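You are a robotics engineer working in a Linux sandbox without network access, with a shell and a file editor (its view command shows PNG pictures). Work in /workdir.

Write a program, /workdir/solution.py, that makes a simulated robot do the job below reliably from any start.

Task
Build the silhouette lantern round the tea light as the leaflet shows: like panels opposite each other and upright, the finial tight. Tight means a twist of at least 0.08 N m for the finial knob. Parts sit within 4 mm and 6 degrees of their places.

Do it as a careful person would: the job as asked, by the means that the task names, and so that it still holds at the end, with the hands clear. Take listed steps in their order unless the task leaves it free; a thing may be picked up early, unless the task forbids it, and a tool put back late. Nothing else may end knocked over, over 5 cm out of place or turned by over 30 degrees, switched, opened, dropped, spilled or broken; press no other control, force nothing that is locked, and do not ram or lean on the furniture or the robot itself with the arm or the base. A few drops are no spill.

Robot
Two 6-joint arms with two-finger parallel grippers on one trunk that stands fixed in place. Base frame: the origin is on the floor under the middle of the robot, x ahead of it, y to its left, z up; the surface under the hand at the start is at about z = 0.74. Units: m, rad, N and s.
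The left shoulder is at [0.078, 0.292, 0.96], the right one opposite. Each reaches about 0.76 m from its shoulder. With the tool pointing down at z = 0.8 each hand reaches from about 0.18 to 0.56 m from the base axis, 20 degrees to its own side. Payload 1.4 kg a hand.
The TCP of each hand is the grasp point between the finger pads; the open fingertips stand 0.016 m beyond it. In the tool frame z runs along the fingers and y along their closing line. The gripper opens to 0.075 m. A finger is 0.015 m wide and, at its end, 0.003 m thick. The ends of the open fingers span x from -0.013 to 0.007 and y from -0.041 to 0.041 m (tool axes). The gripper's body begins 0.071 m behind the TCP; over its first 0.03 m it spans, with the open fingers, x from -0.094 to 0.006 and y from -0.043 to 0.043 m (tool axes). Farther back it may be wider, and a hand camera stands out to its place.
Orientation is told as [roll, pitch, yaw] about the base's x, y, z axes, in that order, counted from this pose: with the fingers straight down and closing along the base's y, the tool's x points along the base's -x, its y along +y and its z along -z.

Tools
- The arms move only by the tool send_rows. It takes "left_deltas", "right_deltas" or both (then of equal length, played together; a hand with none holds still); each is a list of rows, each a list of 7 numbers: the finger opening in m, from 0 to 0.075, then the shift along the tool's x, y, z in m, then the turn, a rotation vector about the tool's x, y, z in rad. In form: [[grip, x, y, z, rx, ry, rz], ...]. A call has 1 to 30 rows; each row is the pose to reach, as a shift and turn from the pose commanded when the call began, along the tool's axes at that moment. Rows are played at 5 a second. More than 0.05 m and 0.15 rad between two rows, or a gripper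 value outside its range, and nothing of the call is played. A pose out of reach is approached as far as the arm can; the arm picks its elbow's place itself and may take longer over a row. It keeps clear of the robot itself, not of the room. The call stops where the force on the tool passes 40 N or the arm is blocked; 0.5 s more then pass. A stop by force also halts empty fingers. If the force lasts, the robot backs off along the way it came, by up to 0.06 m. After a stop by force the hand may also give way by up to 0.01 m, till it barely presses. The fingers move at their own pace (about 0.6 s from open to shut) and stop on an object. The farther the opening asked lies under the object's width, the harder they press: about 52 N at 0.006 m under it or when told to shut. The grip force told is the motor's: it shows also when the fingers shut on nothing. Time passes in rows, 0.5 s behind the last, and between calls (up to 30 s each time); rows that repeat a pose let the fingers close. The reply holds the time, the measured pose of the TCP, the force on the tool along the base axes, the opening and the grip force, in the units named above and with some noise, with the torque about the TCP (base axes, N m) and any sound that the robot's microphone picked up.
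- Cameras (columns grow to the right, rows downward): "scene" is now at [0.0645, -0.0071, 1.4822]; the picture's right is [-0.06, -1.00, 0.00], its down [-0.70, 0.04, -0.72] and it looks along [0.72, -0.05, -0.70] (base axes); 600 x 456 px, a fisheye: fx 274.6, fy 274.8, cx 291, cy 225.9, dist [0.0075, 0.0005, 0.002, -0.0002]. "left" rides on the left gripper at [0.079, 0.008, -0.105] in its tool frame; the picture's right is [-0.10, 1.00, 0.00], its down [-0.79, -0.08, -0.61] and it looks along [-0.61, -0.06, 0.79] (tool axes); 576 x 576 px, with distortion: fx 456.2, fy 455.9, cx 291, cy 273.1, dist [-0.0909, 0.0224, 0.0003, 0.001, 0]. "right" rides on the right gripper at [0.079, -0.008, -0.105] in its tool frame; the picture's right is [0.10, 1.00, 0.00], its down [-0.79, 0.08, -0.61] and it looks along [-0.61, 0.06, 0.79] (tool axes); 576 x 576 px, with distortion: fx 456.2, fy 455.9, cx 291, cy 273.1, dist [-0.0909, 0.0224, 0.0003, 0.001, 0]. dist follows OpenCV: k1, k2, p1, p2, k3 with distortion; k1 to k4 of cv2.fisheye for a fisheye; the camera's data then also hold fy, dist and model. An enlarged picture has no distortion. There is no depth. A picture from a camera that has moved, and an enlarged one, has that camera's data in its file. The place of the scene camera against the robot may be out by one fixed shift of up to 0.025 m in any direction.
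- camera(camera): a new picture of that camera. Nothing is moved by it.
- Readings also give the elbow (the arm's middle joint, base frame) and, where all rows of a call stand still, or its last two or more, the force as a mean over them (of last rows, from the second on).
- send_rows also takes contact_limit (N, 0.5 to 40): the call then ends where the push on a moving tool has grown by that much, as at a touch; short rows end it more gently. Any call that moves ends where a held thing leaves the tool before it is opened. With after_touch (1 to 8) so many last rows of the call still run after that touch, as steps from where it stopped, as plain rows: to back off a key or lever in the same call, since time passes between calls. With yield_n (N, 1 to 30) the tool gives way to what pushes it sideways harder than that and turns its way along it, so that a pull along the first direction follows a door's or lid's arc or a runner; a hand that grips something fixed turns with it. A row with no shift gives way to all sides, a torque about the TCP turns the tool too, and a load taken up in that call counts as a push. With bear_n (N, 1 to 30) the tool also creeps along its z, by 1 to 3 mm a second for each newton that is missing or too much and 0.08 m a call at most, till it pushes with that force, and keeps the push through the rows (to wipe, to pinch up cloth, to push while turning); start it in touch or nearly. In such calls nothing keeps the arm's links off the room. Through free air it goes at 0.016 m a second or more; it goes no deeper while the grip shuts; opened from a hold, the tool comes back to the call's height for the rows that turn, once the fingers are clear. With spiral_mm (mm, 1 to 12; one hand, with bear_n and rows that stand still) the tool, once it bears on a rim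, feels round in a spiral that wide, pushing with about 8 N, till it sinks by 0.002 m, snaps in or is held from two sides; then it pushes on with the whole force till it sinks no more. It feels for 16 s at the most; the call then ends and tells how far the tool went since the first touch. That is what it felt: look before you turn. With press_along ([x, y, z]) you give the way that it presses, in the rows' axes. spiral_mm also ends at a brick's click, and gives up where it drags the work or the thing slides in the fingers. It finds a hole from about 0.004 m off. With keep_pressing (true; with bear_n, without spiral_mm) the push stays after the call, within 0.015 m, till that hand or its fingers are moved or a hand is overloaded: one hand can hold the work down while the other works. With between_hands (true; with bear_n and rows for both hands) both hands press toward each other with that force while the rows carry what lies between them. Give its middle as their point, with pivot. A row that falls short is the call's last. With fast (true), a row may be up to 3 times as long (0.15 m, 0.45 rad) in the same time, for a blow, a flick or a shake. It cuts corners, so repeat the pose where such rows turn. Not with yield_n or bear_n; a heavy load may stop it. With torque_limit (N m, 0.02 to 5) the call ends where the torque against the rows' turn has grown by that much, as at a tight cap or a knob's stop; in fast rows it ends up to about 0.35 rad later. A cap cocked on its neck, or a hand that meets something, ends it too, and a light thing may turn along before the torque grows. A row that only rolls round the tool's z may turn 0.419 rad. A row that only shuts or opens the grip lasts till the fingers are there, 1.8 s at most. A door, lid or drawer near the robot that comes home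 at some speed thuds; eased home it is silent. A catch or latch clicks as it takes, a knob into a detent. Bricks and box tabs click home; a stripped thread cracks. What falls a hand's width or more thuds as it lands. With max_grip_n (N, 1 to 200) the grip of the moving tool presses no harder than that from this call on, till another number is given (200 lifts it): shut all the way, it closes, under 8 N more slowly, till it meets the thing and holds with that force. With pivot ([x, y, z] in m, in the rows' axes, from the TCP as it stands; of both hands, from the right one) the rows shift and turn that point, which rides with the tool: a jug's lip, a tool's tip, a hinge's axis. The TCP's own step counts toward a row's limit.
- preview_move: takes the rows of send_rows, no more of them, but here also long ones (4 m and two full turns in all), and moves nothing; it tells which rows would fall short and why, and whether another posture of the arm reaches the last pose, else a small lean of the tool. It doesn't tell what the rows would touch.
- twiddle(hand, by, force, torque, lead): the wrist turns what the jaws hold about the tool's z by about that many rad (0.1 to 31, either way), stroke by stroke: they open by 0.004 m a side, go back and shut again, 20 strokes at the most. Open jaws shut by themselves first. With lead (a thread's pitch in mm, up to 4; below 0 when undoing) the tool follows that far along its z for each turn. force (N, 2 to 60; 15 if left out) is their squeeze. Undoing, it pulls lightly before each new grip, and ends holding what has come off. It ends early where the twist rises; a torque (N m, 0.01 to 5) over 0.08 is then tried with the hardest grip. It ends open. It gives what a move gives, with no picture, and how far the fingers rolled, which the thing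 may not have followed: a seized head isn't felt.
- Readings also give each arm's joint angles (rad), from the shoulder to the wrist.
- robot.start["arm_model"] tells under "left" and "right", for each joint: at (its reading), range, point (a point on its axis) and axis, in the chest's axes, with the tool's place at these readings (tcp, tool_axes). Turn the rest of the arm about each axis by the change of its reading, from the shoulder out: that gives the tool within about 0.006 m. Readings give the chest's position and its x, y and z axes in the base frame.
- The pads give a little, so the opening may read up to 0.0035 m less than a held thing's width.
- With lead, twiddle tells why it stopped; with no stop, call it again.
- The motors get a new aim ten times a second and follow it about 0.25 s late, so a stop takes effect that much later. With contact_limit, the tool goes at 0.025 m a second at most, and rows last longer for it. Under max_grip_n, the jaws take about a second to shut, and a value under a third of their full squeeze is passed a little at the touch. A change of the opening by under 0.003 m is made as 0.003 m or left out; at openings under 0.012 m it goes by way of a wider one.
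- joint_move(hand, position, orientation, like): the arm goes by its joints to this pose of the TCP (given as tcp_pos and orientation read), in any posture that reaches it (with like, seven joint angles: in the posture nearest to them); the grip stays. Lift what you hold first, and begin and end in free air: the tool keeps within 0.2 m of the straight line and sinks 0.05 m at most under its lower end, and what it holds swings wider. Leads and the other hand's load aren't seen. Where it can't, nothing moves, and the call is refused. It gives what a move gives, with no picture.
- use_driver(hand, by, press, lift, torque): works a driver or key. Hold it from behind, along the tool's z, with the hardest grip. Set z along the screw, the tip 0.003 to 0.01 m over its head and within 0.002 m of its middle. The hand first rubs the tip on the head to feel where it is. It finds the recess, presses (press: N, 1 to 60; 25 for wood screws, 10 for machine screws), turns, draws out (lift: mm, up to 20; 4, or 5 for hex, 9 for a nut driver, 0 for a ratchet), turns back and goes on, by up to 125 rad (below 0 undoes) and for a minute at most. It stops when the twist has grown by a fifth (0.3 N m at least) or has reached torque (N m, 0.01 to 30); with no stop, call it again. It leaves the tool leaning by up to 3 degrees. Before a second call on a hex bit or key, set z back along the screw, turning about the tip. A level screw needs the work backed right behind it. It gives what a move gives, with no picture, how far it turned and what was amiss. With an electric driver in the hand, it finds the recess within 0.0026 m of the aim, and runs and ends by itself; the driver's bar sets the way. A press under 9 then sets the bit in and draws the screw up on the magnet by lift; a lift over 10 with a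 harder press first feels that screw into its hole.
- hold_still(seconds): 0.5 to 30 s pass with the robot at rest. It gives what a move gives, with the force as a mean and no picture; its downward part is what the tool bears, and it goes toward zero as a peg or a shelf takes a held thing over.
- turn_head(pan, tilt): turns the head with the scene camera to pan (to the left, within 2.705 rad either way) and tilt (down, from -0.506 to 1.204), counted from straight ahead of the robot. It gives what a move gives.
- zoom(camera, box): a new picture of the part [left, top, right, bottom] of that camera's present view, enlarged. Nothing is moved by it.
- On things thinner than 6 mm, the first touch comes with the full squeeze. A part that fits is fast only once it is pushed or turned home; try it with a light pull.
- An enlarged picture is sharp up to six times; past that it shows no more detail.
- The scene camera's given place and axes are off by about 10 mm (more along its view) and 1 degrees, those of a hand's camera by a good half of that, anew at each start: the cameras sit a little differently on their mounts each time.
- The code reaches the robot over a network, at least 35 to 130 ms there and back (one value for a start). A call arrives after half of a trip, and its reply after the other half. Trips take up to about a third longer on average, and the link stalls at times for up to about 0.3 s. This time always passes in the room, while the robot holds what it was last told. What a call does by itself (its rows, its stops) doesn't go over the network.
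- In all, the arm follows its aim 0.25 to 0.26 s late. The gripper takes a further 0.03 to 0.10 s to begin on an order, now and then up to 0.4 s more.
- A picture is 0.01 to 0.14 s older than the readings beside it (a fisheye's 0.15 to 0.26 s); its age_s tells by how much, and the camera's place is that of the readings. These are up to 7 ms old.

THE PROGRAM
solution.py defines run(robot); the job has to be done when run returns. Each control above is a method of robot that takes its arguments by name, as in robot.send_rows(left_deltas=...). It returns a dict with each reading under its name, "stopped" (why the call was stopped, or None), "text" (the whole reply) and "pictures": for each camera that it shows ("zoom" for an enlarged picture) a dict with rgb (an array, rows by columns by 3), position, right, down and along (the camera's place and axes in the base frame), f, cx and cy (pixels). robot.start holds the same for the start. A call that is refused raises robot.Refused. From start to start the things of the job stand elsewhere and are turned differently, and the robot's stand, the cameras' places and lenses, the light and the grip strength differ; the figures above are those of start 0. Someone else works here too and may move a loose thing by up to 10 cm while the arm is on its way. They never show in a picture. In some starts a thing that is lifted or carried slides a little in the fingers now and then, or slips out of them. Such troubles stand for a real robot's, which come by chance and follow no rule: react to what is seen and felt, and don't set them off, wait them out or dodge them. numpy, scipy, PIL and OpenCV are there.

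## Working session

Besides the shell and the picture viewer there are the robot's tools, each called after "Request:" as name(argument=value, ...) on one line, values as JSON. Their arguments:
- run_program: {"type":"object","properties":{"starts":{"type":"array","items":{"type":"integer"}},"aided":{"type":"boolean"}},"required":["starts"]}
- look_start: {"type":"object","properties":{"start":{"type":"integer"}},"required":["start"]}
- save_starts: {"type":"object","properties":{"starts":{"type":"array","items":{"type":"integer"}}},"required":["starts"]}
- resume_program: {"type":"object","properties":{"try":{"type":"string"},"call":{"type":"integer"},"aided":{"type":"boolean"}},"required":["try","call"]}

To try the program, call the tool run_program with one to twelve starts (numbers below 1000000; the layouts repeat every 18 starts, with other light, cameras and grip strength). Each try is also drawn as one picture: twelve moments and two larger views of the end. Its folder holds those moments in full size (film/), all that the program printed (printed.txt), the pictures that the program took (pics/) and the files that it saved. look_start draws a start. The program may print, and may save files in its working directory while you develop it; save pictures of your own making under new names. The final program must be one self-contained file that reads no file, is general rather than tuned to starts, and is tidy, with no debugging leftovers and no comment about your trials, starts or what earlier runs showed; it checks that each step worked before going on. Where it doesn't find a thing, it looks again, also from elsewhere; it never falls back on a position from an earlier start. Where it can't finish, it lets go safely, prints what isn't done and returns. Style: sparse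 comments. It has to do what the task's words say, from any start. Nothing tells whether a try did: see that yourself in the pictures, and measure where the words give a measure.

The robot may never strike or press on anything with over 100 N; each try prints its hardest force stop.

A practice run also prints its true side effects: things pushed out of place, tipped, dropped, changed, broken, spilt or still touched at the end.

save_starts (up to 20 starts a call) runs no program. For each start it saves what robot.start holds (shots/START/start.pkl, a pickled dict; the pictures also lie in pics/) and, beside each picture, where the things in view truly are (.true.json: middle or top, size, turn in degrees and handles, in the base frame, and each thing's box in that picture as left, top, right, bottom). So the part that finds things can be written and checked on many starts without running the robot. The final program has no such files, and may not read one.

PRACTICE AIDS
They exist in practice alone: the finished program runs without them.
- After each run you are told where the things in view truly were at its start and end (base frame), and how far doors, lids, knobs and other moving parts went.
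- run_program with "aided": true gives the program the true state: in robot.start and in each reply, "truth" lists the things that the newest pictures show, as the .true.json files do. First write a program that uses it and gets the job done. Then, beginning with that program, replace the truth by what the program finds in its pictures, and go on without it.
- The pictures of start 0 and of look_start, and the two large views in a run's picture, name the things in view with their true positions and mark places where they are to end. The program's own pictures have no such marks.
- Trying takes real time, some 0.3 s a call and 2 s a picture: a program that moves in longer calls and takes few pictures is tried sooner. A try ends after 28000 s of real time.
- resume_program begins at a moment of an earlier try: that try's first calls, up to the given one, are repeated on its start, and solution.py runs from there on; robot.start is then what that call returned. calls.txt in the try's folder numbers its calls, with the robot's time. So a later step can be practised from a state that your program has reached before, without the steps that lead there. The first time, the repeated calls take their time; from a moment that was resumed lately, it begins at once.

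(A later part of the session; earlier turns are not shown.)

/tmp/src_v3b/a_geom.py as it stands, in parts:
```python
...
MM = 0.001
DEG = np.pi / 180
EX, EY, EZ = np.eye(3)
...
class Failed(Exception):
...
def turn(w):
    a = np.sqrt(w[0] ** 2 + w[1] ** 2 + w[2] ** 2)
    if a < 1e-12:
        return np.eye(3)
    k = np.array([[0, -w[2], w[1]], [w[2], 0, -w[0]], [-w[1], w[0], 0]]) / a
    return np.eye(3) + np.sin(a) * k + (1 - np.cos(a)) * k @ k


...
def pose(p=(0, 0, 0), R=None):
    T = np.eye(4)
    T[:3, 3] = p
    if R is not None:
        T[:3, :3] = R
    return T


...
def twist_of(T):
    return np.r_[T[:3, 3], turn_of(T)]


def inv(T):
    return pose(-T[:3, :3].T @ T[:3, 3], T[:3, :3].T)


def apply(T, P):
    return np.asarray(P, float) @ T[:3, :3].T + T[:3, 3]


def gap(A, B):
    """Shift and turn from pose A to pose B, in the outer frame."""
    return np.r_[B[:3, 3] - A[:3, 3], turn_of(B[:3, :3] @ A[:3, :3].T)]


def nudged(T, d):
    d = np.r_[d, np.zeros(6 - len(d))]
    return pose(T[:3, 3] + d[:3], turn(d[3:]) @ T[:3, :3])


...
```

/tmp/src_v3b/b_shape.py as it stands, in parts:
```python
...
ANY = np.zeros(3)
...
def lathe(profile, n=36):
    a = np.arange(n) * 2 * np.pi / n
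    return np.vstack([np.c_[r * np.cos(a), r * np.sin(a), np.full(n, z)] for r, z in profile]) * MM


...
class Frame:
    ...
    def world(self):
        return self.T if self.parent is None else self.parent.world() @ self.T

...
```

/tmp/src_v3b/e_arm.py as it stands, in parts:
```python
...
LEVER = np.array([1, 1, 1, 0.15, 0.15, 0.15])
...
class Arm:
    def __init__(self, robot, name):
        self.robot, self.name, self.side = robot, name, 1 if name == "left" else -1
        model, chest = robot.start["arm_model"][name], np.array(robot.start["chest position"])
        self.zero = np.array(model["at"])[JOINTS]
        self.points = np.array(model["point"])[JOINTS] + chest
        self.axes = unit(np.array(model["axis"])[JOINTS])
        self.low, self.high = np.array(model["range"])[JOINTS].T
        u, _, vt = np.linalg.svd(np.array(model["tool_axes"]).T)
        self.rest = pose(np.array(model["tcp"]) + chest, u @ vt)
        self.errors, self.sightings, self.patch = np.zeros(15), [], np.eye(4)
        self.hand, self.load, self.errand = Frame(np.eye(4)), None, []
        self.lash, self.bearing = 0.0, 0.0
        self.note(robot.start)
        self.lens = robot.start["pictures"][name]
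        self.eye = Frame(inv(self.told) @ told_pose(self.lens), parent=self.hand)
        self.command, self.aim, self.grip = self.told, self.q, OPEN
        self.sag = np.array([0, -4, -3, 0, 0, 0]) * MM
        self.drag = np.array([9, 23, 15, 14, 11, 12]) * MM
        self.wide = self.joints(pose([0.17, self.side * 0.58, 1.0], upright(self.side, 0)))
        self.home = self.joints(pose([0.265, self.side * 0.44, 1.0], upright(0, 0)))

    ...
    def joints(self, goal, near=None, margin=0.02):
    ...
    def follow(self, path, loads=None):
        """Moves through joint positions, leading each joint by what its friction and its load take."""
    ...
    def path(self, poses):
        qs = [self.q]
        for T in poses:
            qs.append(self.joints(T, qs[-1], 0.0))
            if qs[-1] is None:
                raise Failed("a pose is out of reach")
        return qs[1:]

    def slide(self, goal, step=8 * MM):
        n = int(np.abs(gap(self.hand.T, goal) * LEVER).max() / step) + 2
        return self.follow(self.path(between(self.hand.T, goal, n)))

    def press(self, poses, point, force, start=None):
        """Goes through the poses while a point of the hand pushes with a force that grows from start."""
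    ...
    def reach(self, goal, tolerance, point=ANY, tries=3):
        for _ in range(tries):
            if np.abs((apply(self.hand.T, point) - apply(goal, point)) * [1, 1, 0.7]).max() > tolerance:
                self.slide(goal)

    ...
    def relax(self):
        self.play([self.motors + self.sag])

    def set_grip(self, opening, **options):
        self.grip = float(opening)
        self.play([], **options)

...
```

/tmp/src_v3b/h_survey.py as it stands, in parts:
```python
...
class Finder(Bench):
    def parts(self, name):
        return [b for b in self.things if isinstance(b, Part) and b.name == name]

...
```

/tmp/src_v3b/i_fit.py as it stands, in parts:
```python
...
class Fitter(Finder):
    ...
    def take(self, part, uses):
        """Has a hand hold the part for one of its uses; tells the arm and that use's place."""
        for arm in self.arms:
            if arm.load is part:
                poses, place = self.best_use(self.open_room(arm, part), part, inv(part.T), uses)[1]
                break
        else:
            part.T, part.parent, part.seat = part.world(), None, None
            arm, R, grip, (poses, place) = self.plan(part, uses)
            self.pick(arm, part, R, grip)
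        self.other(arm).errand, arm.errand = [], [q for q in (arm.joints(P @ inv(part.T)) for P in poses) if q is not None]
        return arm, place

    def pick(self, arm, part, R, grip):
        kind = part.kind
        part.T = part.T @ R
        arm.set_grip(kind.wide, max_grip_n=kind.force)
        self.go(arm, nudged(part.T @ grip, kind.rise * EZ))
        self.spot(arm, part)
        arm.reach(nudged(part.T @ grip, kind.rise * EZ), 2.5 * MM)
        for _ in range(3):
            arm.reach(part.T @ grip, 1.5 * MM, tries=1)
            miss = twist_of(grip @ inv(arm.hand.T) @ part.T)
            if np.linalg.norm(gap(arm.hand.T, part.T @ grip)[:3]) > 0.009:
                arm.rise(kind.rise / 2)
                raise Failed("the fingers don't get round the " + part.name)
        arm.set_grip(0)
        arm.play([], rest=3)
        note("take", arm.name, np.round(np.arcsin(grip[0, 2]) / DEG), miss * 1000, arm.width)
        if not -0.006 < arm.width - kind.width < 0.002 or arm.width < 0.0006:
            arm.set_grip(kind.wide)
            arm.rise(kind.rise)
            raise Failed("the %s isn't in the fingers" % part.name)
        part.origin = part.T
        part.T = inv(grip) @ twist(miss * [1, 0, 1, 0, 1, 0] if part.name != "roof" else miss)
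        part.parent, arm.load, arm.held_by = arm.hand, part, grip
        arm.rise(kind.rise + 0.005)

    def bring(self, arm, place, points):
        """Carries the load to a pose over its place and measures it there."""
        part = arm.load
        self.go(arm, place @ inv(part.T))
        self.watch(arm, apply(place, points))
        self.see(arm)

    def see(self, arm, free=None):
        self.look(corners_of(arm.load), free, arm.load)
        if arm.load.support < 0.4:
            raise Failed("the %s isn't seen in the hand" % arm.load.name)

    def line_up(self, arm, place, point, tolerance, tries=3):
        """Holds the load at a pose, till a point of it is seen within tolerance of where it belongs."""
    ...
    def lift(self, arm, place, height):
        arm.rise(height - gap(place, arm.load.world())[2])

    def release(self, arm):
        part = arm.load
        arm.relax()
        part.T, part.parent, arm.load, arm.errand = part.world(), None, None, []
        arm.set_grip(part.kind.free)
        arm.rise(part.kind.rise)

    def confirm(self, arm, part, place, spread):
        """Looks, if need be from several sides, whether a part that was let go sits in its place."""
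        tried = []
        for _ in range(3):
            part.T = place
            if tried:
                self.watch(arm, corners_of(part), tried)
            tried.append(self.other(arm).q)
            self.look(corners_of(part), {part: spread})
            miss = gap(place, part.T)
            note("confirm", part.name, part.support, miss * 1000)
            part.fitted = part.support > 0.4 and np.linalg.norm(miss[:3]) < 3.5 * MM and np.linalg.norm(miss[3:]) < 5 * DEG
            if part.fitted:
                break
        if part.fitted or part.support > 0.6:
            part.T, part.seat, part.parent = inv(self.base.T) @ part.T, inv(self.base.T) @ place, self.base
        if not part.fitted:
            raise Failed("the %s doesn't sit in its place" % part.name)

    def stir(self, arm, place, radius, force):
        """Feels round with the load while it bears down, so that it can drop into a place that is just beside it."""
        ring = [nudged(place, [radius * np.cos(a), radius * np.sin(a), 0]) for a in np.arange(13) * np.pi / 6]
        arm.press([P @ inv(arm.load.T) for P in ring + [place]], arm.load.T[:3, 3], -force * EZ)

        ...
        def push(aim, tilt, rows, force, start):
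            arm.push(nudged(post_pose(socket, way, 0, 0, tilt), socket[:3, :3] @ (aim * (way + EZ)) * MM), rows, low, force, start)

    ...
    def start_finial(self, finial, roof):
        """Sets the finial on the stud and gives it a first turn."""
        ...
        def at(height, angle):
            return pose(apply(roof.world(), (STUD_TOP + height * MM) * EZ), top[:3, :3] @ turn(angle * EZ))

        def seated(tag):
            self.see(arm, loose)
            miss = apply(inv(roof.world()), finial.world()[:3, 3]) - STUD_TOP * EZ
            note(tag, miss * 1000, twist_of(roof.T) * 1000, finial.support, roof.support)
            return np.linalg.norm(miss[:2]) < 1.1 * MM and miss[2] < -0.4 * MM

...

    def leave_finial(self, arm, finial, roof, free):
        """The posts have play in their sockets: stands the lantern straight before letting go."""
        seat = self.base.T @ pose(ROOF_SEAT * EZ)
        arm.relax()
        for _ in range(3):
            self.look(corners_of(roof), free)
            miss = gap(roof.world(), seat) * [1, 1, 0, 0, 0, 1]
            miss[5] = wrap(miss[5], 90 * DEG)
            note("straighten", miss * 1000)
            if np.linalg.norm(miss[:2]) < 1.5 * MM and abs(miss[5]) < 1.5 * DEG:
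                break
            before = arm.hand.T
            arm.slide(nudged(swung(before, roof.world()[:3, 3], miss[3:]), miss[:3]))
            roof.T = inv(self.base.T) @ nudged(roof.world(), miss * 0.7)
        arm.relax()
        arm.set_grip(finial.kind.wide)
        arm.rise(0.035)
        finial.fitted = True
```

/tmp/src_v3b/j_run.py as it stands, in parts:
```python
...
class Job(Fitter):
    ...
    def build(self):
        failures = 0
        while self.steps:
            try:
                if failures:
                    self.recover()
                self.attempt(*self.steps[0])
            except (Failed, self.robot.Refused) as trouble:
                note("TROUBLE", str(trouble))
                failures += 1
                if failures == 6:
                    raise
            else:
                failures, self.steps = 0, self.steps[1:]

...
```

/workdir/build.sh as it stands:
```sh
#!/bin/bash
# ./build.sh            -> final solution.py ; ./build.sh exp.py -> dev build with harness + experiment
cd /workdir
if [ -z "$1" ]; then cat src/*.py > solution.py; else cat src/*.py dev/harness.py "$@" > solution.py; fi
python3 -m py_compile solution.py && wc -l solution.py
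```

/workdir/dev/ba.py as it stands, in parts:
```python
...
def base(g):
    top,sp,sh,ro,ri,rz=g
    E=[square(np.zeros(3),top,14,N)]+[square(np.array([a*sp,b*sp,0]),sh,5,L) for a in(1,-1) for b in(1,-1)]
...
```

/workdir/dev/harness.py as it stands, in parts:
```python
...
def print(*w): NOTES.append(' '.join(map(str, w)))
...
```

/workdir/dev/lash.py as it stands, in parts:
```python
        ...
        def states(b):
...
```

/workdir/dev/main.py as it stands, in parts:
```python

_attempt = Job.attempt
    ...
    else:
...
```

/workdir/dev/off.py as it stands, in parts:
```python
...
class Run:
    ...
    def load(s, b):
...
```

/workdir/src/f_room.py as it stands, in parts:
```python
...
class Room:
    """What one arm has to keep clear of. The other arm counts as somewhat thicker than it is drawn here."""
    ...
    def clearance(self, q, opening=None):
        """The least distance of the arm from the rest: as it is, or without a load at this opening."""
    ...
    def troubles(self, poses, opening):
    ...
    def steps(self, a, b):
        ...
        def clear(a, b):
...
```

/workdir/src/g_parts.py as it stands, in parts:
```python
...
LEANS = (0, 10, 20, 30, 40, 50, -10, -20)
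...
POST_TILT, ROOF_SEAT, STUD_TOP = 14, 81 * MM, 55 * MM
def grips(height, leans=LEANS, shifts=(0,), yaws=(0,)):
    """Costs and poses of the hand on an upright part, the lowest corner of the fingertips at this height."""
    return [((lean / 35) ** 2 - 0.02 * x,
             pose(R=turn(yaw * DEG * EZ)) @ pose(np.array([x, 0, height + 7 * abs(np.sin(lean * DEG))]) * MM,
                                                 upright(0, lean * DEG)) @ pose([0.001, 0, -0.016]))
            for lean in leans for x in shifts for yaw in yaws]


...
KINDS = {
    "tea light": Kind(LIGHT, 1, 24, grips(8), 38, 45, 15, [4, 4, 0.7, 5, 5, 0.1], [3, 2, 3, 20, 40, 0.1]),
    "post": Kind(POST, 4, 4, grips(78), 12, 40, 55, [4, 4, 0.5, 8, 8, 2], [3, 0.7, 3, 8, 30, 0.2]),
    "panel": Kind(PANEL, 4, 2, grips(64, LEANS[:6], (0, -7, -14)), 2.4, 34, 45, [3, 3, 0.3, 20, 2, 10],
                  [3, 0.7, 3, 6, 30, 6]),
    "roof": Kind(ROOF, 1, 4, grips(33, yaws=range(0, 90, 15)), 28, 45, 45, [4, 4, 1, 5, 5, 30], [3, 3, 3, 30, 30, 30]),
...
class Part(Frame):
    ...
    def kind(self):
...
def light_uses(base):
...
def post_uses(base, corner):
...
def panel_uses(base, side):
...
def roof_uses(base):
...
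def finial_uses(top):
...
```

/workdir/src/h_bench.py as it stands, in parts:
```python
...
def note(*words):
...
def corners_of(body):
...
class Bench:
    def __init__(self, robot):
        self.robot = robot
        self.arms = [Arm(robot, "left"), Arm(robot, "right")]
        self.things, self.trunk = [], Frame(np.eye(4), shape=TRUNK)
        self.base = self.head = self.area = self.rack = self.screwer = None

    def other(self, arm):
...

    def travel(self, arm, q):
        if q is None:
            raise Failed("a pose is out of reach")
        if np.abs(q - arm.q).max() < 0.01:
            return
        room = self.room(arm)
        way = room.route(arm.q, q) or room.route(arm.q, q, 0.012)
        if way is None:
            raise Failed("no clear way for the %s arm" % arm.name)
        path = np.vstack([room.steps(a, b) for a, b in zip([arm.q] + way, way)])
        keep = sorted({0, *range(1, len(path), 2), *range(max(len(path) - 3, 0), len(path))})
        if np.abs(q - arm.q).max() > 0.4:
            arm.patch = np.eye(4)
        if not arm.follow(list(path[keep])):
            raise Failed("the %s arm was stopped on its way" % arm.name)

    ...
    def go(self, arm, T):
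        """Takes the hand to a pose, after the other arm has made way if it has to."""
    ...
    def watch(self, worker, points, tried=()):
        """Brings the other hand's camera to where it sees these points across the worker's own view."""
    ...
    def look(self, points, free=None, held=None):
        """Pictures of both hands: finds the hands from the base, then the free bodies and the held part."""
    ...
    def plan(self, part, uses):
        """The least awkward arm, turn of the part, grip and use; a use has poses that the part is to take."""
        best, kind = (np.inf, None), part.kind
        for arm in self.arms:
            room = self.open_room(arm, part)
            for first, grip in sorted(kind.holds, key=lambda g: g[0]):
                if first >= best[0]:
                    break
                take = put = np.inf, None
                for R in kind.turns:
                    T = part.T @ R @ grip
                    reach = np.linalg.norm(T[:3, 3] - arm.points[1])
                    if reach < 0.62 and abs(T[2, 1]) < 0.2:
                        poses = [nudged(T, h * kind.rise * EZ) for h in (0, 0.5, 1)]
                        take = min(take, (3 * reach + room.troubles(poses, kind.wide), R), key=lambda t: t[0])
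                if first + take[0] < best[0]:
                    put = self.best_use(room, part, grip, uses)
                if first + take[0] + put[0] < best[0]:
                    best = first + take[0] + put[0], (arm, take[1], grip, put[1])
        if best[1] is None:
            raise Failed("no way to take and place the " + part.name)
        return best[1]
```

```bash
cd /workdir && cat > /tmp/e.py <<'E'
from dev.ed import *
p='src/i_fit.py'
cut(p,'''    def confirm(''','''    def stir(''','''    def inspect(self, arm, points, free, good, held=None):
        """Looks, if need be from several sides, till what is seen passes a test."""
        tried, expected = [], {body: body.T for body in free}
        for _ in range(3):
            for body in free:
                body.T = expected[body]
            if tried:
                self.watch(arm, points, tried)
            tried.append(self.other(arm).q)
            self.look(points, free, held)
            if good():
                return True
        return False

    def confirm(self, arm, part, place, spread):
        def sits():
            miss = gap(place, part.T)
            note("confirm", part.name, part.support, miss * 1000)
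            return part.support > 0.4 and np.linalg.norm(miss[:3]) < 3.5 * MM and np.linalg.norm(miss[3:]) < 5 * DEG

        part.T = place
        part.fitted = self.inspect(arm, corners_of(part), {part: spread}, sits)
        if part.fitted or part.support > 0.6:
            part.T, part.seat, part.parent = inv(self.base.T) @ part.T, inv(self.base.T) @ place, self.base
        if not part.fitted:
            raise Failed("the %s doesn't sit in its place" % part.name)

''')
cut(p,'''        def seated(tag):
            self.see(arm, loose)''','''    def leave_finial(''','''        def clear():
            return min(finial.support, roof.support) > 0.55

        def seated(tag):
            miss = apply(inv(roof.world()), finial.world()[:3, 3]) - STUD_TOP * EZ
            note(tag, miss * 1000, twist_of(roof.T) * 1000, finial.support, roof.support)
            return np.linalg.norm(miss[:2]) < 1.1 * MM and miss[2] < -0.4 * MM

        def stroke(start, end, force):
            arm.press([at(-1.5, a) @ inv(finial.T) for a in np.linspace(start, end, 13)[1:]], finial.T[:3, 3], -force * EZ)

        def caught():
            """Once turned, the finial may hold the roof: it is only lifted again where it is plainly off the stud."""
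            with suppress(Failed):
                stroke(0.7, -0.7, 2)
                if self.inspect(arm, corners_of(finial), loose, clear, finial) and not seated("turned"):
                    stroke(-0.7, 0.9, 0)
                    return False
            return True

        for _ in range(8):
            self.bring(arm, at(15, 0.7), lathe([(11, -20), (11, 0), (13, 15)], 6))
            if not self.inspect(arm, corners_of(finial), loose, clear, finial):
                raise Failed("the finial isn't seen over the roof")
            self.line_up(arm, at(3.5, 0.7), ANY, 0.7 * MM)
            arm.push(at(-3, 0.7), 4, ANY, -EZ, ANY)
            if self.inspect(arm, corners_of(finial), loose, clear, finial) and seated("down") and caught():
                if arm.load:
                    self.release(arm)
                finial.seat, finial.parent = pose(STUD_TOP * EZ), roof
                finial.T = nudged(finial.seat, -1.2 * MM * EZ)
                return
            self.lift(arm, at(0, 0), 0.015)
        raise Failed("the finial doesn't go on the stud")

    def stroke_range(self, room, hold, middle):
        """The angles between which the hand can turn round the finial with ease."""
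        def easy(angle):
            q = room.arm.joints(hold(angle), margin=0.1)
            return q is not None and q[2] > 0.65 and room.clearance(q, KINDS["finial"].wide) > 0.02

        ends = [middle, middle]
        for k, step in enumerate((0.1, -0.1)):
            while abs(ends[k] - middle) < 1.45 and easy(middle) and easy(ends[k] + step):
                ends[k] += step
        return ends

    def plan_strokes(self, finial, roof):
        """The arm, the grip and the middle angle that allow long strokes with little lean."""
        options = []
        for arm in self.arms:
            room = Room(arm, [b for b in self.things if b not in (finial, roof)])
            bearing = np.arctan2(*(finial.world()[:3, 3] - arm.points[0])[1::-1])
            for cost, grip in finial.kind.holds:
                for middle in bearing + np.array([0, -0.4, 0.4]):
                    ends = self.stroke_range(room, lambda a: pose(finial.world()[:3, 3], turn(a * EZ)) @ grip, middle)
                    options.append((cost + 2 * (ends[1] - ends[0]) + 0.1 * abs(middle - bearing), arm, grip, middle, ends))
        return min(options, key=lambda option: option[0])[1:]

    def fit_finial(self, finial):
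        """Screws the finial down in strokes, till the fingers slip on it at a twist well above the one asked."""
        roof, = self.parts("roof")
        if finial.parent is not roof:
            self.start_finial(finial, roof)
        arm, grip, angle, ends = self.plan_strokes(finial, roof)
        points, free = np.r_[corners_of(finial), corners_of(roof)], {roof: [2, 2, 0.5, 5, 5, 30], finial: [0.3, 0.3, 0.6, 1, 1, 0.1]}

        def axis(a, centre=None):
            x, y, z = finial.world()[:3, 3]
            return pose([x, y, z] if centre is None else [*centre[:2, 3], z], turn(a * EZ))

        def check():
            if not self.inspect(arm, points, free, lambda: min(finial.support, roof.support) > 0.45):
                self.things.remove(finial)
                raise Failed("the finial isn't seen on the roof")

        self.set_errand(arm, [axis(a) @ grip for a in np.linspace(*ends, 5)])
        arm.set_grip(finial.kind.wide)
        self.go(arm, nudged(axis(angle) @ grip, 0.035 * EZ))
        self.watch(arm, points)
        check()
        arm.reach(nudged(axis(angle) @ grip, 0.035 * EZ), 2.5 * MM)
        arm.slide(axis(angle) @ grip)
        room = Room(arm, [b for b in self.things if b not in (finial, roof)], self.other(arm))
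        ends = self.stroke_range(room, lambda a: axis(a) @ grip, angle)
        note("ends", arm.name, np.round(np.arcsin(grip[0, 2]) / DEG), angle, *ends)
        force, idle = 26, []
        for _ in range(int(60 / max(ends[0] - ends[1], 0.8))):
            arm.follow(arm.path([axis(a) @ grip for a in np.linspace(angle, ends[0], 18)[1:]]))
            check()
            note("regrip", gap(arm.hand.T, axis(ends[0]) @ grip)[:3] * 1000, (finial.T[:3, 3] - STUD_TOP * EZ) * 1000, twist_of(roof.T) * 1000, finial.support, roof.support)
            arm.reach(axis(ends[0]) @ grip, 1.8 * MM)
            arm.set_grip(0, max_grip_n=force)
            held, depth, twists = inv(arm.hand.T) @ axis(ends[0]), (STUD_TOP - finial.T[2, 3]) / MM, [0, 0]
            for piece in np.array_split(np.linspace(*ends, 25)[1:], 6 if depth > 5.5 else 1):
                arm.press([axis(a, self.base.T) @ inv(held) for a in piece], held[:3, 3], -EZ)
                angle = piece[-1]
                twists.append(arm.reply[arm.name + "_moment"][2])
                if depth > 5.5 and idle and min(twists[-2:]) > np.median(idle) + 0.11:
                    note("tight", np.array(twists), np.median(idle))
                    return self.leave_finial(arm, finial, roof, free)
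            note("stroke", arm.width, np.array(twists))
            if depth < 5.5:
                idle.append(twists[-1])
            force = min(force + 5 * (depth > 6.8), 40)
            arm.relax()
            arm.set_grip(finial.kind.wide)
        raise Failed("the finial doesn't get tight")

''')
sub(p,'''        self.other(arm).errand, arm.errand = [], [q for q in (arm.joints(P @ inv(part.T)) for P in poses) if q is not None]
''','''        self.set_errand(arm, [P @ inv(part.T) for P in poses])
''')
sub(p,'''        part.parent, arm.load, arm.held_by = arm.hand, part, grip
''','''        part.parent, arm.load = arm.hand, part
''')
sub(p,'''        part.T = part.T @ R
''','''        part.T = part.T @ R
        self.picks.append((arm, part.T @ grip))
''')
p='src/h_bench.py'
sub(p,'''        self.base = self.head = self.area = self.rack = self.screwer = None
''','''        self.base = self.head = self.area = self.rack = None
        self.picks = []
''')
sub(p,'''    def travel(self''','''    def set_errand(self, arm, poses):
        self.other(arm).errand, arm.errand = [], [q for q in map(arm.joints, poses) if q is not None]

    def travel(self''')
sub(p,'''                        take = min(take, (3 * reach + room.troubles(poses, kind.wide), R), key=lambda t: t[0])''',
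'''                        tried = sum(a is arm and np.linalg.norm(gap(P, T) * LEVER) < 0.03 for a, P in self.picks)
                        take = min(take, (3 * reach + tried + room.troubles(poses, kind.wide), R), key=lambda t: t[0])''')
sub('src/j_run.py','''                failures, self.steps = 0, self.steps[1:]''','''                failures, self.steps, self.picks = 0, self.steps[1:], []''')
E
PYTHONPATH=/workdir python3 /tmp/e.py && cat dev/plans.py && grep -n "idle" src/i_fit.py
```

```text
exec(open('/workdir/dev/off.py').read())
class FR: pass
BASES={0:(.372,.03),9:(.372,.03),17:(.372,.03),1:(.422,.03),2:(.472,.03),6:(.472,.03),3:(.372,.08),5:(.372,.08),4:(.372,-.07),15:(.372,-.07),7:(.422,-.12),8:(.372,-.02),14:(.372,-.02),10:(.472,-.07),12:(.472,-.07),11:(.422,-.07),13:(.422,-.02),16:(.472,-.02)}
def fake(n):
    fr=FR(); fr.start=pickle.load(open('/workdir/shots/%d/start.pkl'%n,'rb')); tr={}
    for c in ('left','right','scene'):
        for t in json.load(open('/workdir/shots/%d/pics/000_%s.true.json'%(n,c)))['things']: tr[t['name']]=t
    tr['lantern base']=dict(name='lantern base',centre=[*BASES[n],.765]); fr.truth=list(tr.values()); return fr
def desc(job,a,part,G,P):
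    f=lambda T:'%4d'%np.round(np.degrees(np.arctan2(-T[0,1],T[1,1])))
    return '%s%s>%s l%d c%.1f'%(a.name[0].upper(),f(part.world()@G),f(P@G),round(np.degrees(np.arcsin(np.clip(-G[2,0],-1,1)))),job.cost)
if __name__=='__main__':
  for n in map(int,sys.argv[1:]):
    fr=fake(n); job=Bench(fr); out=[]; t=time.time()
    try: from_truth(job)
    except KeyError as e: print(n,'missing',e); continue
    job.things.remove(job.leaflet)
    B=job.base.T; job.light.T=pose(job.light.T[:3,3]); job.finial.T=pose(job.finial.T[:3,3])
    def go(part,grips,uses,op,rise,final):
        try: a,G,use=job.plan(part,grips,uses,op,rise); P=final(use); out.append(desc(job,a,part,G,P)); part.T=P
        except Failed: out.append('FAIL'); part.T=final(uses[0][2])
    go(job.light,grips_round(.014,range(0,360,15)),light_uses(B),(.05,.048),.04,lambda u:u)
    for p,c in zip(job.posts[::-1],CORNERS): go(p,grips_round(.088,range(0,360,90)),post_uses(B,c),(.028,.024),.035,lambda u:nudged(u[0],-.02*EZ))
    for p,s in zip([job.panels[k] for k in (1,0,3,2)],(EX,-EX,EY,-EY)): go(p,grips_flat(),panel_uses(B,s),(.022,.014),.03,lambda u:u)
    go(job.roof,grips_round(.04,range(0,360,15)),roof_uses(B),(.042,.04),.04,lambda u:u)
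    go(job.finial,grips_round(.018,range(0,360,15)),finial_uses(nudged(B,.131*EZ)),(.042,.036),.04,lambda u:u)
    print(n,BASES[n],'%.0fs'%(time.time()-t),' | '.join(out),flush=True)
359:        force, idle = 26, []
371:                if depth > 5.5 and idle and min(twists[-2:]) > np.median(idle) + 0.11:
372:                    note("tight", np.array(twists), np.median(idle))
376:                idle.append(twists[-1])
```

```bash
cd /workdir && cat > /tmp/e.py <<'E'
from dev.ed import *
p='src/i_fit.py'
sub(p,'''        force, idle = 26, []
''','''        force = 26
''')
sub(p,'''                if depth > 5.5 and idle and min(twists[-2:]) > np.median(idle) + 0.11:
                    note("tight", np.array(twists), np.median(idle))''','''                if depth > 5.5 and min(twists[-2:]) > np.median(arm.idle_twists or 0.12) + 0.11:
                    note("tight", np.array(twists), np.median(arm.idle_twists or 0.12))''')
sub(p,'''                idle.append(twists[-1])''','''                arm.idle_twists.append(twists[-1])''')
sub('src/e_arm.py','''        self.lash, self.bearing = 0.0, 0.0
''','''        self.lash, self.bearing, self.idle_twists = 0.0, 0.0, []
''')
E
PYTHONPATH=/workdir python3 /tmp/e.py
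cat > dev/plans.py <<'E'
from dev.off import *
def desc(a,G,poses):
    Q=[a.joints(P@G) for P in poses]
    return '%s%d:%.2f'%(a.name[0],round(np.degrees(np.arcsin(np.clip(-G[2,0],-1,1)))),min(q[2] for q in Q))
def one(pat):
    r=Run(pat); job=r.load(r.states['0'][1]); job.picks=[]; out=[]; t=time.time(); B=job.base.T
    for name,figure,method,place in job.steps:
        def order(part):
            x,y,_=part.world()[:3,3]-B[:3,3]; return part.parent is None,-y if name=='post' else -x
        part=min([p for p in job.parts(name) if not p.fitted and p.figure==figure],key=order)
        uses={'tea light':lambda:light_uses(B),'post':lambda:post_uses(B,*place),'panel':lambda:panel_uses(B,*place),'roof':lambda:roof_uses(B),'finial':lambda:finial_uses(B@pose(.136*EZ))}[name]()
        try:
            a,R,G,(poses,pl)=job.plan(part,uses); out.append(desc(a,G,poses+[part.T@R]))
        except Failed: out.append('FAIL'); poses,pl=uses[0]
        part.T=nudged(pl[0],-.02*EZ) if name=='post' else pl; part.fitted=True
    a,G,m,e=job.plan_strokes(part,job.parts('roof')[0]); out.append('%s%d %.1f'%(a.name[0],round(np.degrees(np.arcsin(-G[2,0]))),e[0]-e[1]))
    return '%s %2d %3.0fs '%(pat,int(pat.split('start')[1])%18,time.time()-t)+' '.join(out)
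if __name__=='__main__':
    import multiprocessing as mp
    pats={int(d.split('start')[1])%18:os.path.basename(d) for d in sorted(glob.glob('/workdir/runs/02[123]*'))}
    with mp.Pool(2) as P:
        for s in P.imap(one,[pats[k] for k in sorted(pats)]): print(s,flush=True)
E
export OMP_NUM_THREADS=1 OPENBLAS_NUM_THREADS=1; PYTHONPATH=/workdir python3 dev/plans.py
```

```text
022_start54  0  10s l0:1.25 l10:0.96 l0:1.13 l0:1.14 l0:1.34 r20:0.97 r10:1.17 r20:0.94 r10:1.18 r-10:1.15 l10:1.11 l10 3.0
022_start55  1  12s l0:1.03 l20:1.00 l10:1.04 l10:1.12 l0:1.23 r30:0.82 r20:1.10 r30:0.93 r20:1.09 r20:0.99 l20:1.10 l10 2.9
023_start56  2  10s l0:1.00 l30:1.00 l20:1.00 l20:1.07 l0:1.01 r40:0.79 r20:0.85 r30:0.70 r20:0.87 r30:1.19 l20:0.85 l20 2.2
023_start57  3  10s l0:1.51 l0:1.01 l0:1.30 l0:1.40 l0:1.50 r30:0.98 r20:1.10 r30:0.77 r20:1.09 l0:1.27 l10:1.38 l0 3.0
023_start58  4  11s l0:1.04 l30:0.99 l10:0.87 l20:1.03 l0:1.07 r10:1.23 r10:1.58 r10:1.29 r10:1.55 r0:1.37 l20:0.95 r0 3.0
023_start59  5  10s l-20:1.27 l0:1.05 l0:1.24 l0:1.35 l0:1.43 r30:1.05 r10:0.88 r30:0.86 r10:0.93 r-10:0.94 l10:1.34 l0 3.0
023_start60  6  12s l0:1.03 l30:1.01 l20:1.03 l10:0.83 l0:1.03 r40:0.63 r20:0.71 r30:0.50 r20:0.73 r30:1.03 l20:0.87 l20 2.3
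023_start61  7  10s l40:0.97 l50:0.77 l40:1.07 r30:1.08 l20:0.89 r10:1.20 r10:1.59 r10:1.31 r10:1.51 r0:1.34 l40:0.90 r0 3.0
023_start62  8  10s l0:0.96 l20:0.94 l10:0.98 l10:1.08 l0:1.20 r10:1.04 r10:1.43 r10:1.08 r10:1.42 r0:1.32 l20:1.14 r10 3.0
023_start63  9  11s l0:1.25 l10:0.96 l0:1.14 l0:1.13 l0:1.33 r20:0.98 r10:1.19 r20:0.95 r10:1.19 r10:0.93 l30:1.33 l10 3.0
021_start46 10  12s r0:1.02 l50:0.90 l40:1.00 l40:0.99 l30:1.18 r30:0.84 r10:1.09 r20:0.96 r10:0.99 r-10:1.00 l40:0.89 r20 2.7
021_start47 11  11s r0:1.22 l40:0.91 l20:0.76 l20:0.75 l10:0.95 r10:0.98 r10:1.42 r10:1.08 r10:1.37 r0:1.27 l30:0.95 r10 3.0
021_start48 12  13s r0:1.04 l50:0.97 l30:0.78 l30:0.75 l20:0.97 r30:0.69 r20:1.17 r20:0.86 r20:1.20 r20:1.11 r30:1.09 r20 2.3
021_start49 13  10s l0:1.03 l30:1.03 l10:0.83 l10:0.88 l0:0.99 r20:0.80 r10:1.15 r20:0.98 r10:1.11 r-10:1.16 l20:1.01 l20 2.7
022_start50 14  11s l0:1.03 l20:0.92 l10:0.96 l10:1.08 l0:1.21 r10:0.99 r10:1.39 r10:1.01 r10:1.37 r0:1.28 l20:1.13 r10 3.0
022_start51 15  11s l0:1.01 l30:0.96 l10:0.80 l20:1.00 l0:1.03 r10:1.19 r10:1.56 r10:1.25 r10:1.51 r0:1.46 l20:0.92 r10 3.0
022_start52 16  12s l-10:0.90 l40:1.02 l30:0.96 l20:0.78 l20:1.16 r40:0.73 r20:0.93 r30:0.91 r20:0.96 r20:0.82 l30:0.85 r30 2.2
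022_start53 17  10s l0:1.23 l10:0.93 l0:1.11 l0:1.14 l0:1.30 r20:0.98 r10:1.18 r20:0.93 r10:1.18 r10:0.92 l10:1.10 l10 3.0
```

```bash
cd /workdir && cat > /tmp/t.py <<'E'
from dev.plans import *
import dev.off as O
KINDS['panel'].holds=grips(64,(0,10,20,25,30,35,40,45,50),(14,7,0,-7,-14))
for p in ('023_start60','023_start56','021_start48','022_start52'): print(one(p))
E
PYTHONPATH=/workdir python3 /tmp/t.py
```

```text
023_start60  6  13s l0:1.03 l30:1.01 l20:1.03 l10:0.83 l0:1.03 r45:0.76 r25:0.85 r40:0.91 r25:0.90 r30:1.03 l20:0.87 l20 2.3
023_start56  2  12s l0:1.00 l30:1.00 l20:1.00 l20:1.07 l0:1.01 r45:0.89 r25:0.97 r35:0.88 r20:0.87 r30:1.19 l20:0.85 l20 2.2
021_start48 12  14s r0:1.04 l50:0.97 l30:0.78 l30:0.75 l20:0.97 r35:0.79 r20:1.17 r20:0.86 r20:1.20 r20:1.11 r30:1.09 r20 2.3
022_start52 16  14s l-10:0.90 l40:1.02 l30:0.96 l20:0.78 l20:1.16 r45:0.84 r20:0.93 r30:0.85 r20:0.96 r20:0.82 l30:0.85 r30 2.2
```

```bash
cd /workdir && cat > /tmp/e.py <<'E'
from dev.ed import *
p='src/g_parts.py'
sub(p,'''- 0.02 * x,''','''+ 0.02 * abs(x),''')
sub(p,'''grips(64, LEANS[:6], (0, -7, -14))''','''grips(64, (0, 10, 20, 25, 30, 35, 40, 45), range(-14, 15, 7))''')
E
PYTHONPATH=/workdir python3 /tmp/e.py; cat > /tmp/t.py <<'E'
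from dev.plans import *
for p in ('023_start60','023_start56'): print(one(p))
E
PYTHONPATH=/workdir python3 /tmp/t.py; ./build.sh dev/main.py
```

```text
023_start60  6  13s l0:1.03 l30:1.01 l20:1.03 l10:0.83 l0:1.03 r45:0.76 r25:0.89 r35:0.74 r25:0.95 r30:1.03 l20:0.87 l20 2.3
023_start56  2  12s l0:1.00 l30:1.00 l20:1.00 l20:1.07 l0:1.01 r45:0.89 r20:0.85 r35:0.88 r20:0.87 r30:1.19 l20:0.85 l20 2.2
2161 solution.py
```

Request:
run_program(starts=[61,59,64,65,66,70,78,79])

```text
start 61: the program ran to its end; ended at 1170 s after 675 calls; force stops 0; side effects: none; picture: runs/025_start61/film.png
truly, at the start (base frame, m): battery tea light middle [0.552, 0.125, 0.763], turned 52.0 degrees; corner post middle [0.477, 0.148, 0.803], turned -90.0 degrees; corner post middle [0.477, 0.103, 0.803], turned -90.0 degrees; corner post middle [0.477, 0.058, 0.803], turned -90.0 degrees; corner post middle [0.477, 0.013, 0.803], turned -90.0 degrees; fir tree panel middle [0.505, -0.27, 0.792], turned -90.0 degrees; butterfly panel middle [0.505, -0.37, 0.792], turned -90.0 degrees; fir tree panel middle [0.415, -0.37, 0.792], turned -90.0 degrees; butterfly panel middle [0.415, -0.27, 0.792], turned -90.0 degrees; lantern roof middle [0.329, -0.265, 0.776], turned -5.0 degrees; finial knob middle [0.519, 0.198, 0.764], turned 64.0 degrees; lantern base middle [0.422, -0.12, 0.765], turned -90.0 degrees; green job board middle [0.392, -0.12, 0.756], turned -90.0 degrees
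truly, at the end (base frame, m): battery tea light middle [0.421, -0.119, 0.792], turned 65.0 degrees; corner post middle [0.458, -0.155, 0.809], turned -90.0 degrees; corner post middle [0.386, -0.156, 0.809], turned -91.0 degrees; corner post middle [0.386, -0.084, 0.809], turned 180.0 degrees; fir tree panel middle [0.385, -0.12, 0.818], turned 90.0 degrees; butterfly panel middle [0.421, -0.156, 0.818], turned 180.0 degrees; lantern roof middle [0.421, -0.12, 0.883], turned 90.0 degrees; finial knob middle [0.421, -0.12, 0.92], turned 89.0 degrees; lantern base middle [0.422, -0.12, 0.765], turned -90.0 degrees; green job board middle [0.392, -0.12, 0.756], turned -90.0 degrees
 673 f383 DONE 1159.9

start 59: the program ran to its end; ended at 1159 s after 439 calls; force stops 0; side effects: none; picture: runs/025_start59/film.png
truly, at the start (base frame, m): battery tea light middle [0.37, 0.314, 0.766], turned 94.0 degrees; corner post middle [0.427, 0.348, 0.803], turned -90.0 degrees; corner post middle [0.427, 0.303, 0.803], turned -90.0 degrees; corner post middle [0.427, 0.258, 0.803], turned -90.0 degrees; corner post middle [0.427, 0.213, 0.803], turned -90.0 degrees; fir tree panel middle [0.455, -0.07, 0.792], turned -90.0 degrees; butterfly panel middle [0.455, -0.17, 0.792], turned -90.0 degrees; fir tree panel middle [0.365, -0.17, 0.792], turned -90.0 degrees; butterfly panel middle [0.365, -0.07, 0.792], turned -90.0 degrees; lantern roof middle [0.276, -0.182, 0.776], turned -73.0 degrees; finial knob middle [0.248, 0.173, 0.764], turned -66.0 degrees; lantern base middle [0.372, 0.08, 0.765], turned -90.0 degrees; green job board middle [0.342, 0.08, 0.756], turned -90.0 degrees; lantern leaflet middle [0.637, 0.132, 0.873], turned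 -98.0 degrees
truly, at the end (base frame, m): battery tea light middle [0.372, 0.081, 0.792], turned 12.0 degrees; corner post middle [0.408, 0.044, 0.809], turned -180.0 degrees; corner post middle [0.408, 0.116, 0.809], turned -90.0 degrees; corner post middle [0.333, 0.107, 0.781], turned 104.0 degrees; corner post middle [0.336, 0.044, 0.809], turned -90.0 degrees; fir tree panel middle [0.453, -0.07, 0.792], turned -90.0 degrees; butterfly panel middle [0.453, -0.17, 0.792], turned -90.0 degrees; fir tree panel middle [0.363, -0.17, 0.792], turned -90.0 degrees; butterfly panel middle [0.363, -0.07, 0.792], turned -90.0 degrees; lantern roof middle [0.276, -0.182, 0.776], turned -73.0 degrees; finial knob middle [0.248, 0.173, 0.764], turned -66.0 degrees; pendant box middle [0.372, -0.61, 0.749], turned -86.0 degrees; wax tin middle [0.462, -0.61, 0.748], turned -90.0 degrees; green job board middle [0.342, 0.08, 0.756], turned -90.0 degrees; lantern base middle [0.372, 0.08, 0.765], turned -90.0 degrees
 437 f168 GIVE UP the post isn't to be seen

start 64: the program ran to its end; ended at 1159 s after 668 calls; force stops 0; side effects: none; picture: runs/025_start64/film.png
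truly, at the start (base frame, m): battery tea light middle [0.339, 0.11, 0.766], turned -162.0 degrees; corner post middle [0.527, 0.197, 0.803], turned -90.0 degrees; corner post middle [0.527, 0.152, 0.803], turned -90.0 degrees; corner post middle [0.527, 0.107, 0.803], turned -90.0 degrees; corner post middle [0.527, 0.062, 0.803], turned -90.0 degrees; fir tree panel middle [0.555, -0.22, 0.792], turned -90.0 degrees; butterfly panel middle [0.555, -0.32, 0.792], turned -90.0 degrees; fir tree panel middle [0.465, -0.32, 0.792], turned -90.0 degrees; butterfly panel middle [0.465, -0.22, 0.792], turned -90.0 degrees; lantern roof middle [0.392, -0.297, 0.776], turned 95.0 degrees; finial knob middle [0.58, 0.245, 0.764], turned -133.0 degrees; green job board middle [0.442, -0.07, 0.756], turned -90.0 degrees; lantern base middle [0.472, -0.07, 0.765], turned -90.0 degrees; pendant box middle [0.472, -0.76, 0.749], turned -86.0 degrees
truly, at the end (base frame, m): battery tea light middle [0.472, -0.07, 0.792], turned 153.0 degrees; corner post middle [0.508, -0.106, 0.809], turned -90.0 degrees; corner post middle [0.508, -0.034, 0.809], turned -91.0 degrees; corner post middle [0.436, -0.106, 0.809], turned -90.0 degrees; corner post middle [0.436, -0.034, 0.809], turned -91.0 degrees; fir tree panel middle [0.508, -0.07, 0.818], turned -91.0 degrees; fir tree panel middle [0.436, -0.069, 0.818], turned 90.0 degrees; butterfly panel middle [0.471, -0.106, 0.818], turned 179.0 degrees; lantern roof middle [0.472, -0.07, 0.883], turned 180.0 degrees; finial knob middle [0.472, -0.07, 0.92], turned -139.0 degrees
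 666 f418 DONE 1149.4

start 65: the program ran to its end; ended at 1090 s after 647 calls; force stops 0; side effects: none; picture: runs/025_start65/film.png
truly, at the start (base frame, m): battery tea light middle [0.287, 0.045, 0.766], turned 170.0 degrees; corner post middle [0.477, 0.198, 0.803], turned -90.0 degrees; corner post middle [0.477, 0.153, 0.803], turned -90.0 degrees; corner post middle [0.477, 0.108, 0.803], turned -90.0 degrees; corner post middle [0.477, 0.063, 0.803], turned -90.0 degrees; fir tree panel middle [0.505, -0.22, 0.792], turned -90.0 degrees; butterfly panel middle [0.505, -0.32, 0.792], turned -90.0 degrees; fir tree panel middle [0.415, -0.32, 0.792], turned -90.0 degrees; butterfly panel middle [0.415, -0.22, 0.792], turned -90.0 degrees; lantern roof middle [0.325, -0.348, 0.776], turned -86.0 degrees; lantern base middle [0.422, -0.07, 0.765], turned -90.0 degrees; green job board middle [0.392, -0.07, 0.756], turned -90.0 degrees; lantern leaflet middle [0.693, -0.075, 0.873], turned -85.0 degrees
truly, at the end (base frame, m): corner post middle [0.458, -0.106, 0.809], turned -91.0 degrees; corner post middle [0.458, -0.033, 0.809], turned -91.0 degrees; corner post middle [0.385, -0.106, 0.809], turned -91.0 degrees; corner post middle [0.386, -0.033, 0.809], turned -91.0 degrees; fir tree panel middle [0.386, -0.069, 0.818], turned 89.0 degrees; butterfly panel middle [0.421, -0.106, 0.818], turned 179.0 degrees; lantern roof middle [0.421, -0.069, 0.883], turned 90.0 degrees; finial knob middle [0.421, -0.069, 0.92], turned 11.0 degrees; pendant box middle [0.422, -0.76, 0.749], turned -86.0 degrees
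 645 f371 DONE 1080.6

start 66: the program ran to its end; ended at 1220 s after 697 calls; force stops 0; side effects: none; picture: runs/025_start66/film.png
truly, at the start (base frame, m): battery tea light middle [0.373, -0.018, 0.766], turned 40.0 degrees; corner post middle [0.527, 0.197, 0.803], turned -90.0 degrees; corner post middle [0.527, 0.152, 0.803], turned -90.0 degrees; corner post middle [0.527, 0.107, 0.803], turned -90.0 degrees; corner post middle [0.527, 0.062, 0.803], turned -90.0 degrees; fir tree panel middle [0.555, -0.22, 0.792], turned -90.0 degrees; butterfly panel middle [0.555, -0.32, 0.792], turned -90.0 degrees; fir tree panel middle [0.465, -0.32, 0.792], turned -90.0 degrees; butterfly panel middle [0.465, -0.22, 0.792], turned -90.0 degrees; lantern roof middle [0.389, -0.232, 0.776], turned -16.0 degrees; finial knob middle [0.48, 0.051, 0.764], turned -51.0 degrees; lantern base middle [0.472, -0.07, 0.765], turned -90.0 degrees; green job board middle [0.442, -0.07, 0.756], turned -90.0 degrees; lantern leaflet middle [0.734, -0.084, 0.873], turned -96.0 degrees
truly, at the end (base frame, m): corner post middle [0.507, -0.106, 0.809], turned -91.0 degrees; corner post middle [0.508, -0.034, 0.809], turned -91.0 degrees; corner post middle [0.435, -0.106, 0.809], turned 179.0 degrees; corner post middle [0.435, -0.033, 0.809], turned -91.0 degrees; fir tree panel middle [0.435, -0.069, 0.818], turned 89.0 degrees; butterfly panel middle [0.471, -0.106, 0.818], turned 179.0 degrees; lantern roof middle [0.471, -0.07, 0.883], turned 0.0 degrees; finial knob middle [0.471, -0.07, 0.92], turned -12.0 degrees
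 695 f434 DONE 1209.7

start 70: the program ran to its end; ended at 1209 s after 721 calls; force stops 0; side effects: none; picture: runs/025_start70/film.png
truly, at the start (base frame, m): battery tea light middle [0.355, 0.118, 0.766], turned -174.0 degrees; corner post middle [0.527, 0.247, 0.803], turned -90.0 degrees; corner post middle [0.527, 0.202, 0.803], turned -90.0 degrees; corner post middle [0.527, 0.157, 0.803], turned -90.0 degrees; corner post middle [0.527, 0.112, 0.803], turned -90.0 degrees; fir tree panel middle [0.555, -0.17, 0.792], turned -90.0 degrees; butterfly panel middle [0.555, -0.27, 0.792], turned -90.0 degrees; fir tree panel middle [0.465, -0.27, 0.792], turned -90.0 degrees; butterfly panel middle [0.465, -0.17, 0.792], turned -90.0 degrees; lantern roof middle [0.389, -0.175, 0.776], turned 174.0 degrees; finial knob middle [0.394, 0.24, 0.764], turned 71.0 degrees; green job board middle [0.442, -0.02, 0.756], turned -90.0 degrees; lantern base middle [0.472, -0.02, 0.765], turned -90.0 degrees; pendant box middle [0.472, -0.71, 0.749], turned -86.0 degrees
truly, at the end (base frame, m): battery tea light middle [0.472, -0.019, 0.792], turned -40.0 degrees; corner post middle [0.508, -0.056, 0.809], turned -90.0 degrees; corner post middle [0.508, 0.016, 0.809], turned -91.0 degrees; corner post middle [0.436, -0.056, 0.809], turned -91.0 degrees; corner post middle [0.436, 0.017, 0.809], turned -90.0 degrees; fir tree panel middle [0.508, -0.021, 0.818], turned -91.0 degrees; fir tree panel middle [0.436, -0.019, 0.818], turned -90.0 degrees; butterfly panel middle [0.471, -0.056, 0.818], turned 179.0 degrees; lantern roof middle [0.471, -0.02, 0.883], turned 179.0 degrees; finial knob middle [0.471, -0.02, 0.92], turned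 80.0 degrees; pendant box middle [0.472, -0.71, 0.749], turned -86.0 degrees
 719 f460 DONE 1199.0

start 78: the program ran to its end; ended at 1207 s after 712 calls; force stops 0; side effects: none; picture: runs/025_start78/film.png
truly, at the start (base frame, m): battery tea light middle [0.369, 0.085, 0.766], turned -98.0 degrees; corner post middle [0.527, 0.253, 0.803], turned -90.0 degrees; corner post middle [0.527, 0.208, 0.803], turned -90.0 degrees; corner post middle [0.527, 0.163, 0.803], turned -90.0 degrees; fir tree panel middle [0.555, -0.12, 0.792], turned -90.0 degrees; butterfly panel middle [0.555, -0.22, 0.792], turned -90.0 degrees; fir tree panel middle [0.465, -0.22, 0.792], turned -90.0 degrees; butterfly panel middle [0.465, -0.12, 0.792], turned -90.0 degrees; lantern roof middle [0.38, -0.116, 0.776], turned -52.0 degrees; finial knob middle [0.384, 0.289, 0.764], turned 16.0 degrees; green job board middle [0.442, 0.03, 0.756], turned -90.0 degrees; lantern base middle [0.472, 0.03, 0.765], turned -90.0 degrees; pendant box middle [0.472, -0.66, 0.749], turned -86.0 degrees
truly, at the end (base frame, m): battery tea light middle [0.471, 0.031, 0.792], turned 157.0 degrees; corner post middle [0.507, -0.006, 0.809], turned -91.0 degrees; corner post middle [0.508, 0.066, 0.809], turned -91.0 degrees; corner post middle [0.435, -0.005, 0.809], turned 179.0 degrees; corner post middle [0.436, 0.067, 0.809], turned 89.0 degrees; fir tree panel middle [0.507, 0.03, 0.818], turned -91.0 degrees; butterfly panel middle [0.472, 0.067, 0.818], turned 179.0 degrees; fir tree panel middle [0.435, 0.031, 0.818], turned -91.0 degrees; butterfly panel middle [0.471, -0.006, 0.818], turned 179.0 degrees; lantern roof middle [0.471, 0.031, 0.883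], turned -91.0 degrees; finial knob middle [0.471, 0.031, 0.92], turned 22.0 degrees; pendant box middle [0.472, -0.66, 0.749], turned -86.0 degrees; wax tin middle [0.562, -0.66, 0.748], turned -90.0 degrees
 710 f442 DONE 1198.4

start 79: the program ran to its end; ended at 1145 s after 634 calls; force stops 0; side effects: none; picture: runs/025_start79/film.png
truly, at the start (base frame, m): battery tea light middle [0.552, 0.125, 0.763], turned 52.0 degrees; corner post middle [0.477, 0.147, 0.803], turned -90.0 degrees; corner post middle [0.477, 0.102, 0.803], turned -90.0 degrees; corner post middle [0.477, 0.057, 0.803], turned -90.0 degrees; corner post middle [0.477, 0.012, 0.803], turned -90.0 degrees; fir tree panel middle [0.505, -0.27, 0.792], turned -90.0 degrees; butterfly panel middle [0.505, -0.37, 0.792], turned -90.0 degrees; fir tree panel middle [0.415, -0.37, 0.792], turned -90.0 degrees; butterfly panel middle [0.415, -0.27, 0.792], turned -90.0 degrees; lantern roof middle [0.329, -0.265, 0.776], turned -5.0 degrees; finial knob middle [0.519, 0.198, 0.764], turned 64.0 degrees; pendant box middle [0.422, -0.81, 0.749], turned -86.0 degrees; lantern base middle [0.422, -0.12, 0.765], turned -90.0 degrees; green job board middle [0.392, -0.12, 0.756], turned -90.0 degrees
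truly, at the end (base frame, m): battery tea light middle [0.422, -0.119, 0.792], turned 65.0 degrees; corner post middle [0.458, -0.156, 0.809], turned -91.0 degrees; corner post middle [0.458, -0.084, 0.809], turned -90.0 degrees; corner post middle [0.386, -0.156, 0.809], turned -90.0 degrees; corner post middle [0.386, -0.084, 0.809], turned -90.0 degrees; fir tree panel middle [0.386, -0.12, 0.818], turned 90.0 degrees; butterfly panel middle [0.421, -0.156, 0.818], turned 180.0 degrees; lantern roof middle [0.421, -0.121, 0.883], turned 90.0 degrees; finial knob middle [0.421, -0.121, 0.92], turned 90.0 degrees; lantern base middle [0.422, -0.12, 0.765], turned -90.0 degrees; green job board middle [0.392, -0.12, 0.756], turned -90.0 degrees
 632 f375 DONE 1134.2
```

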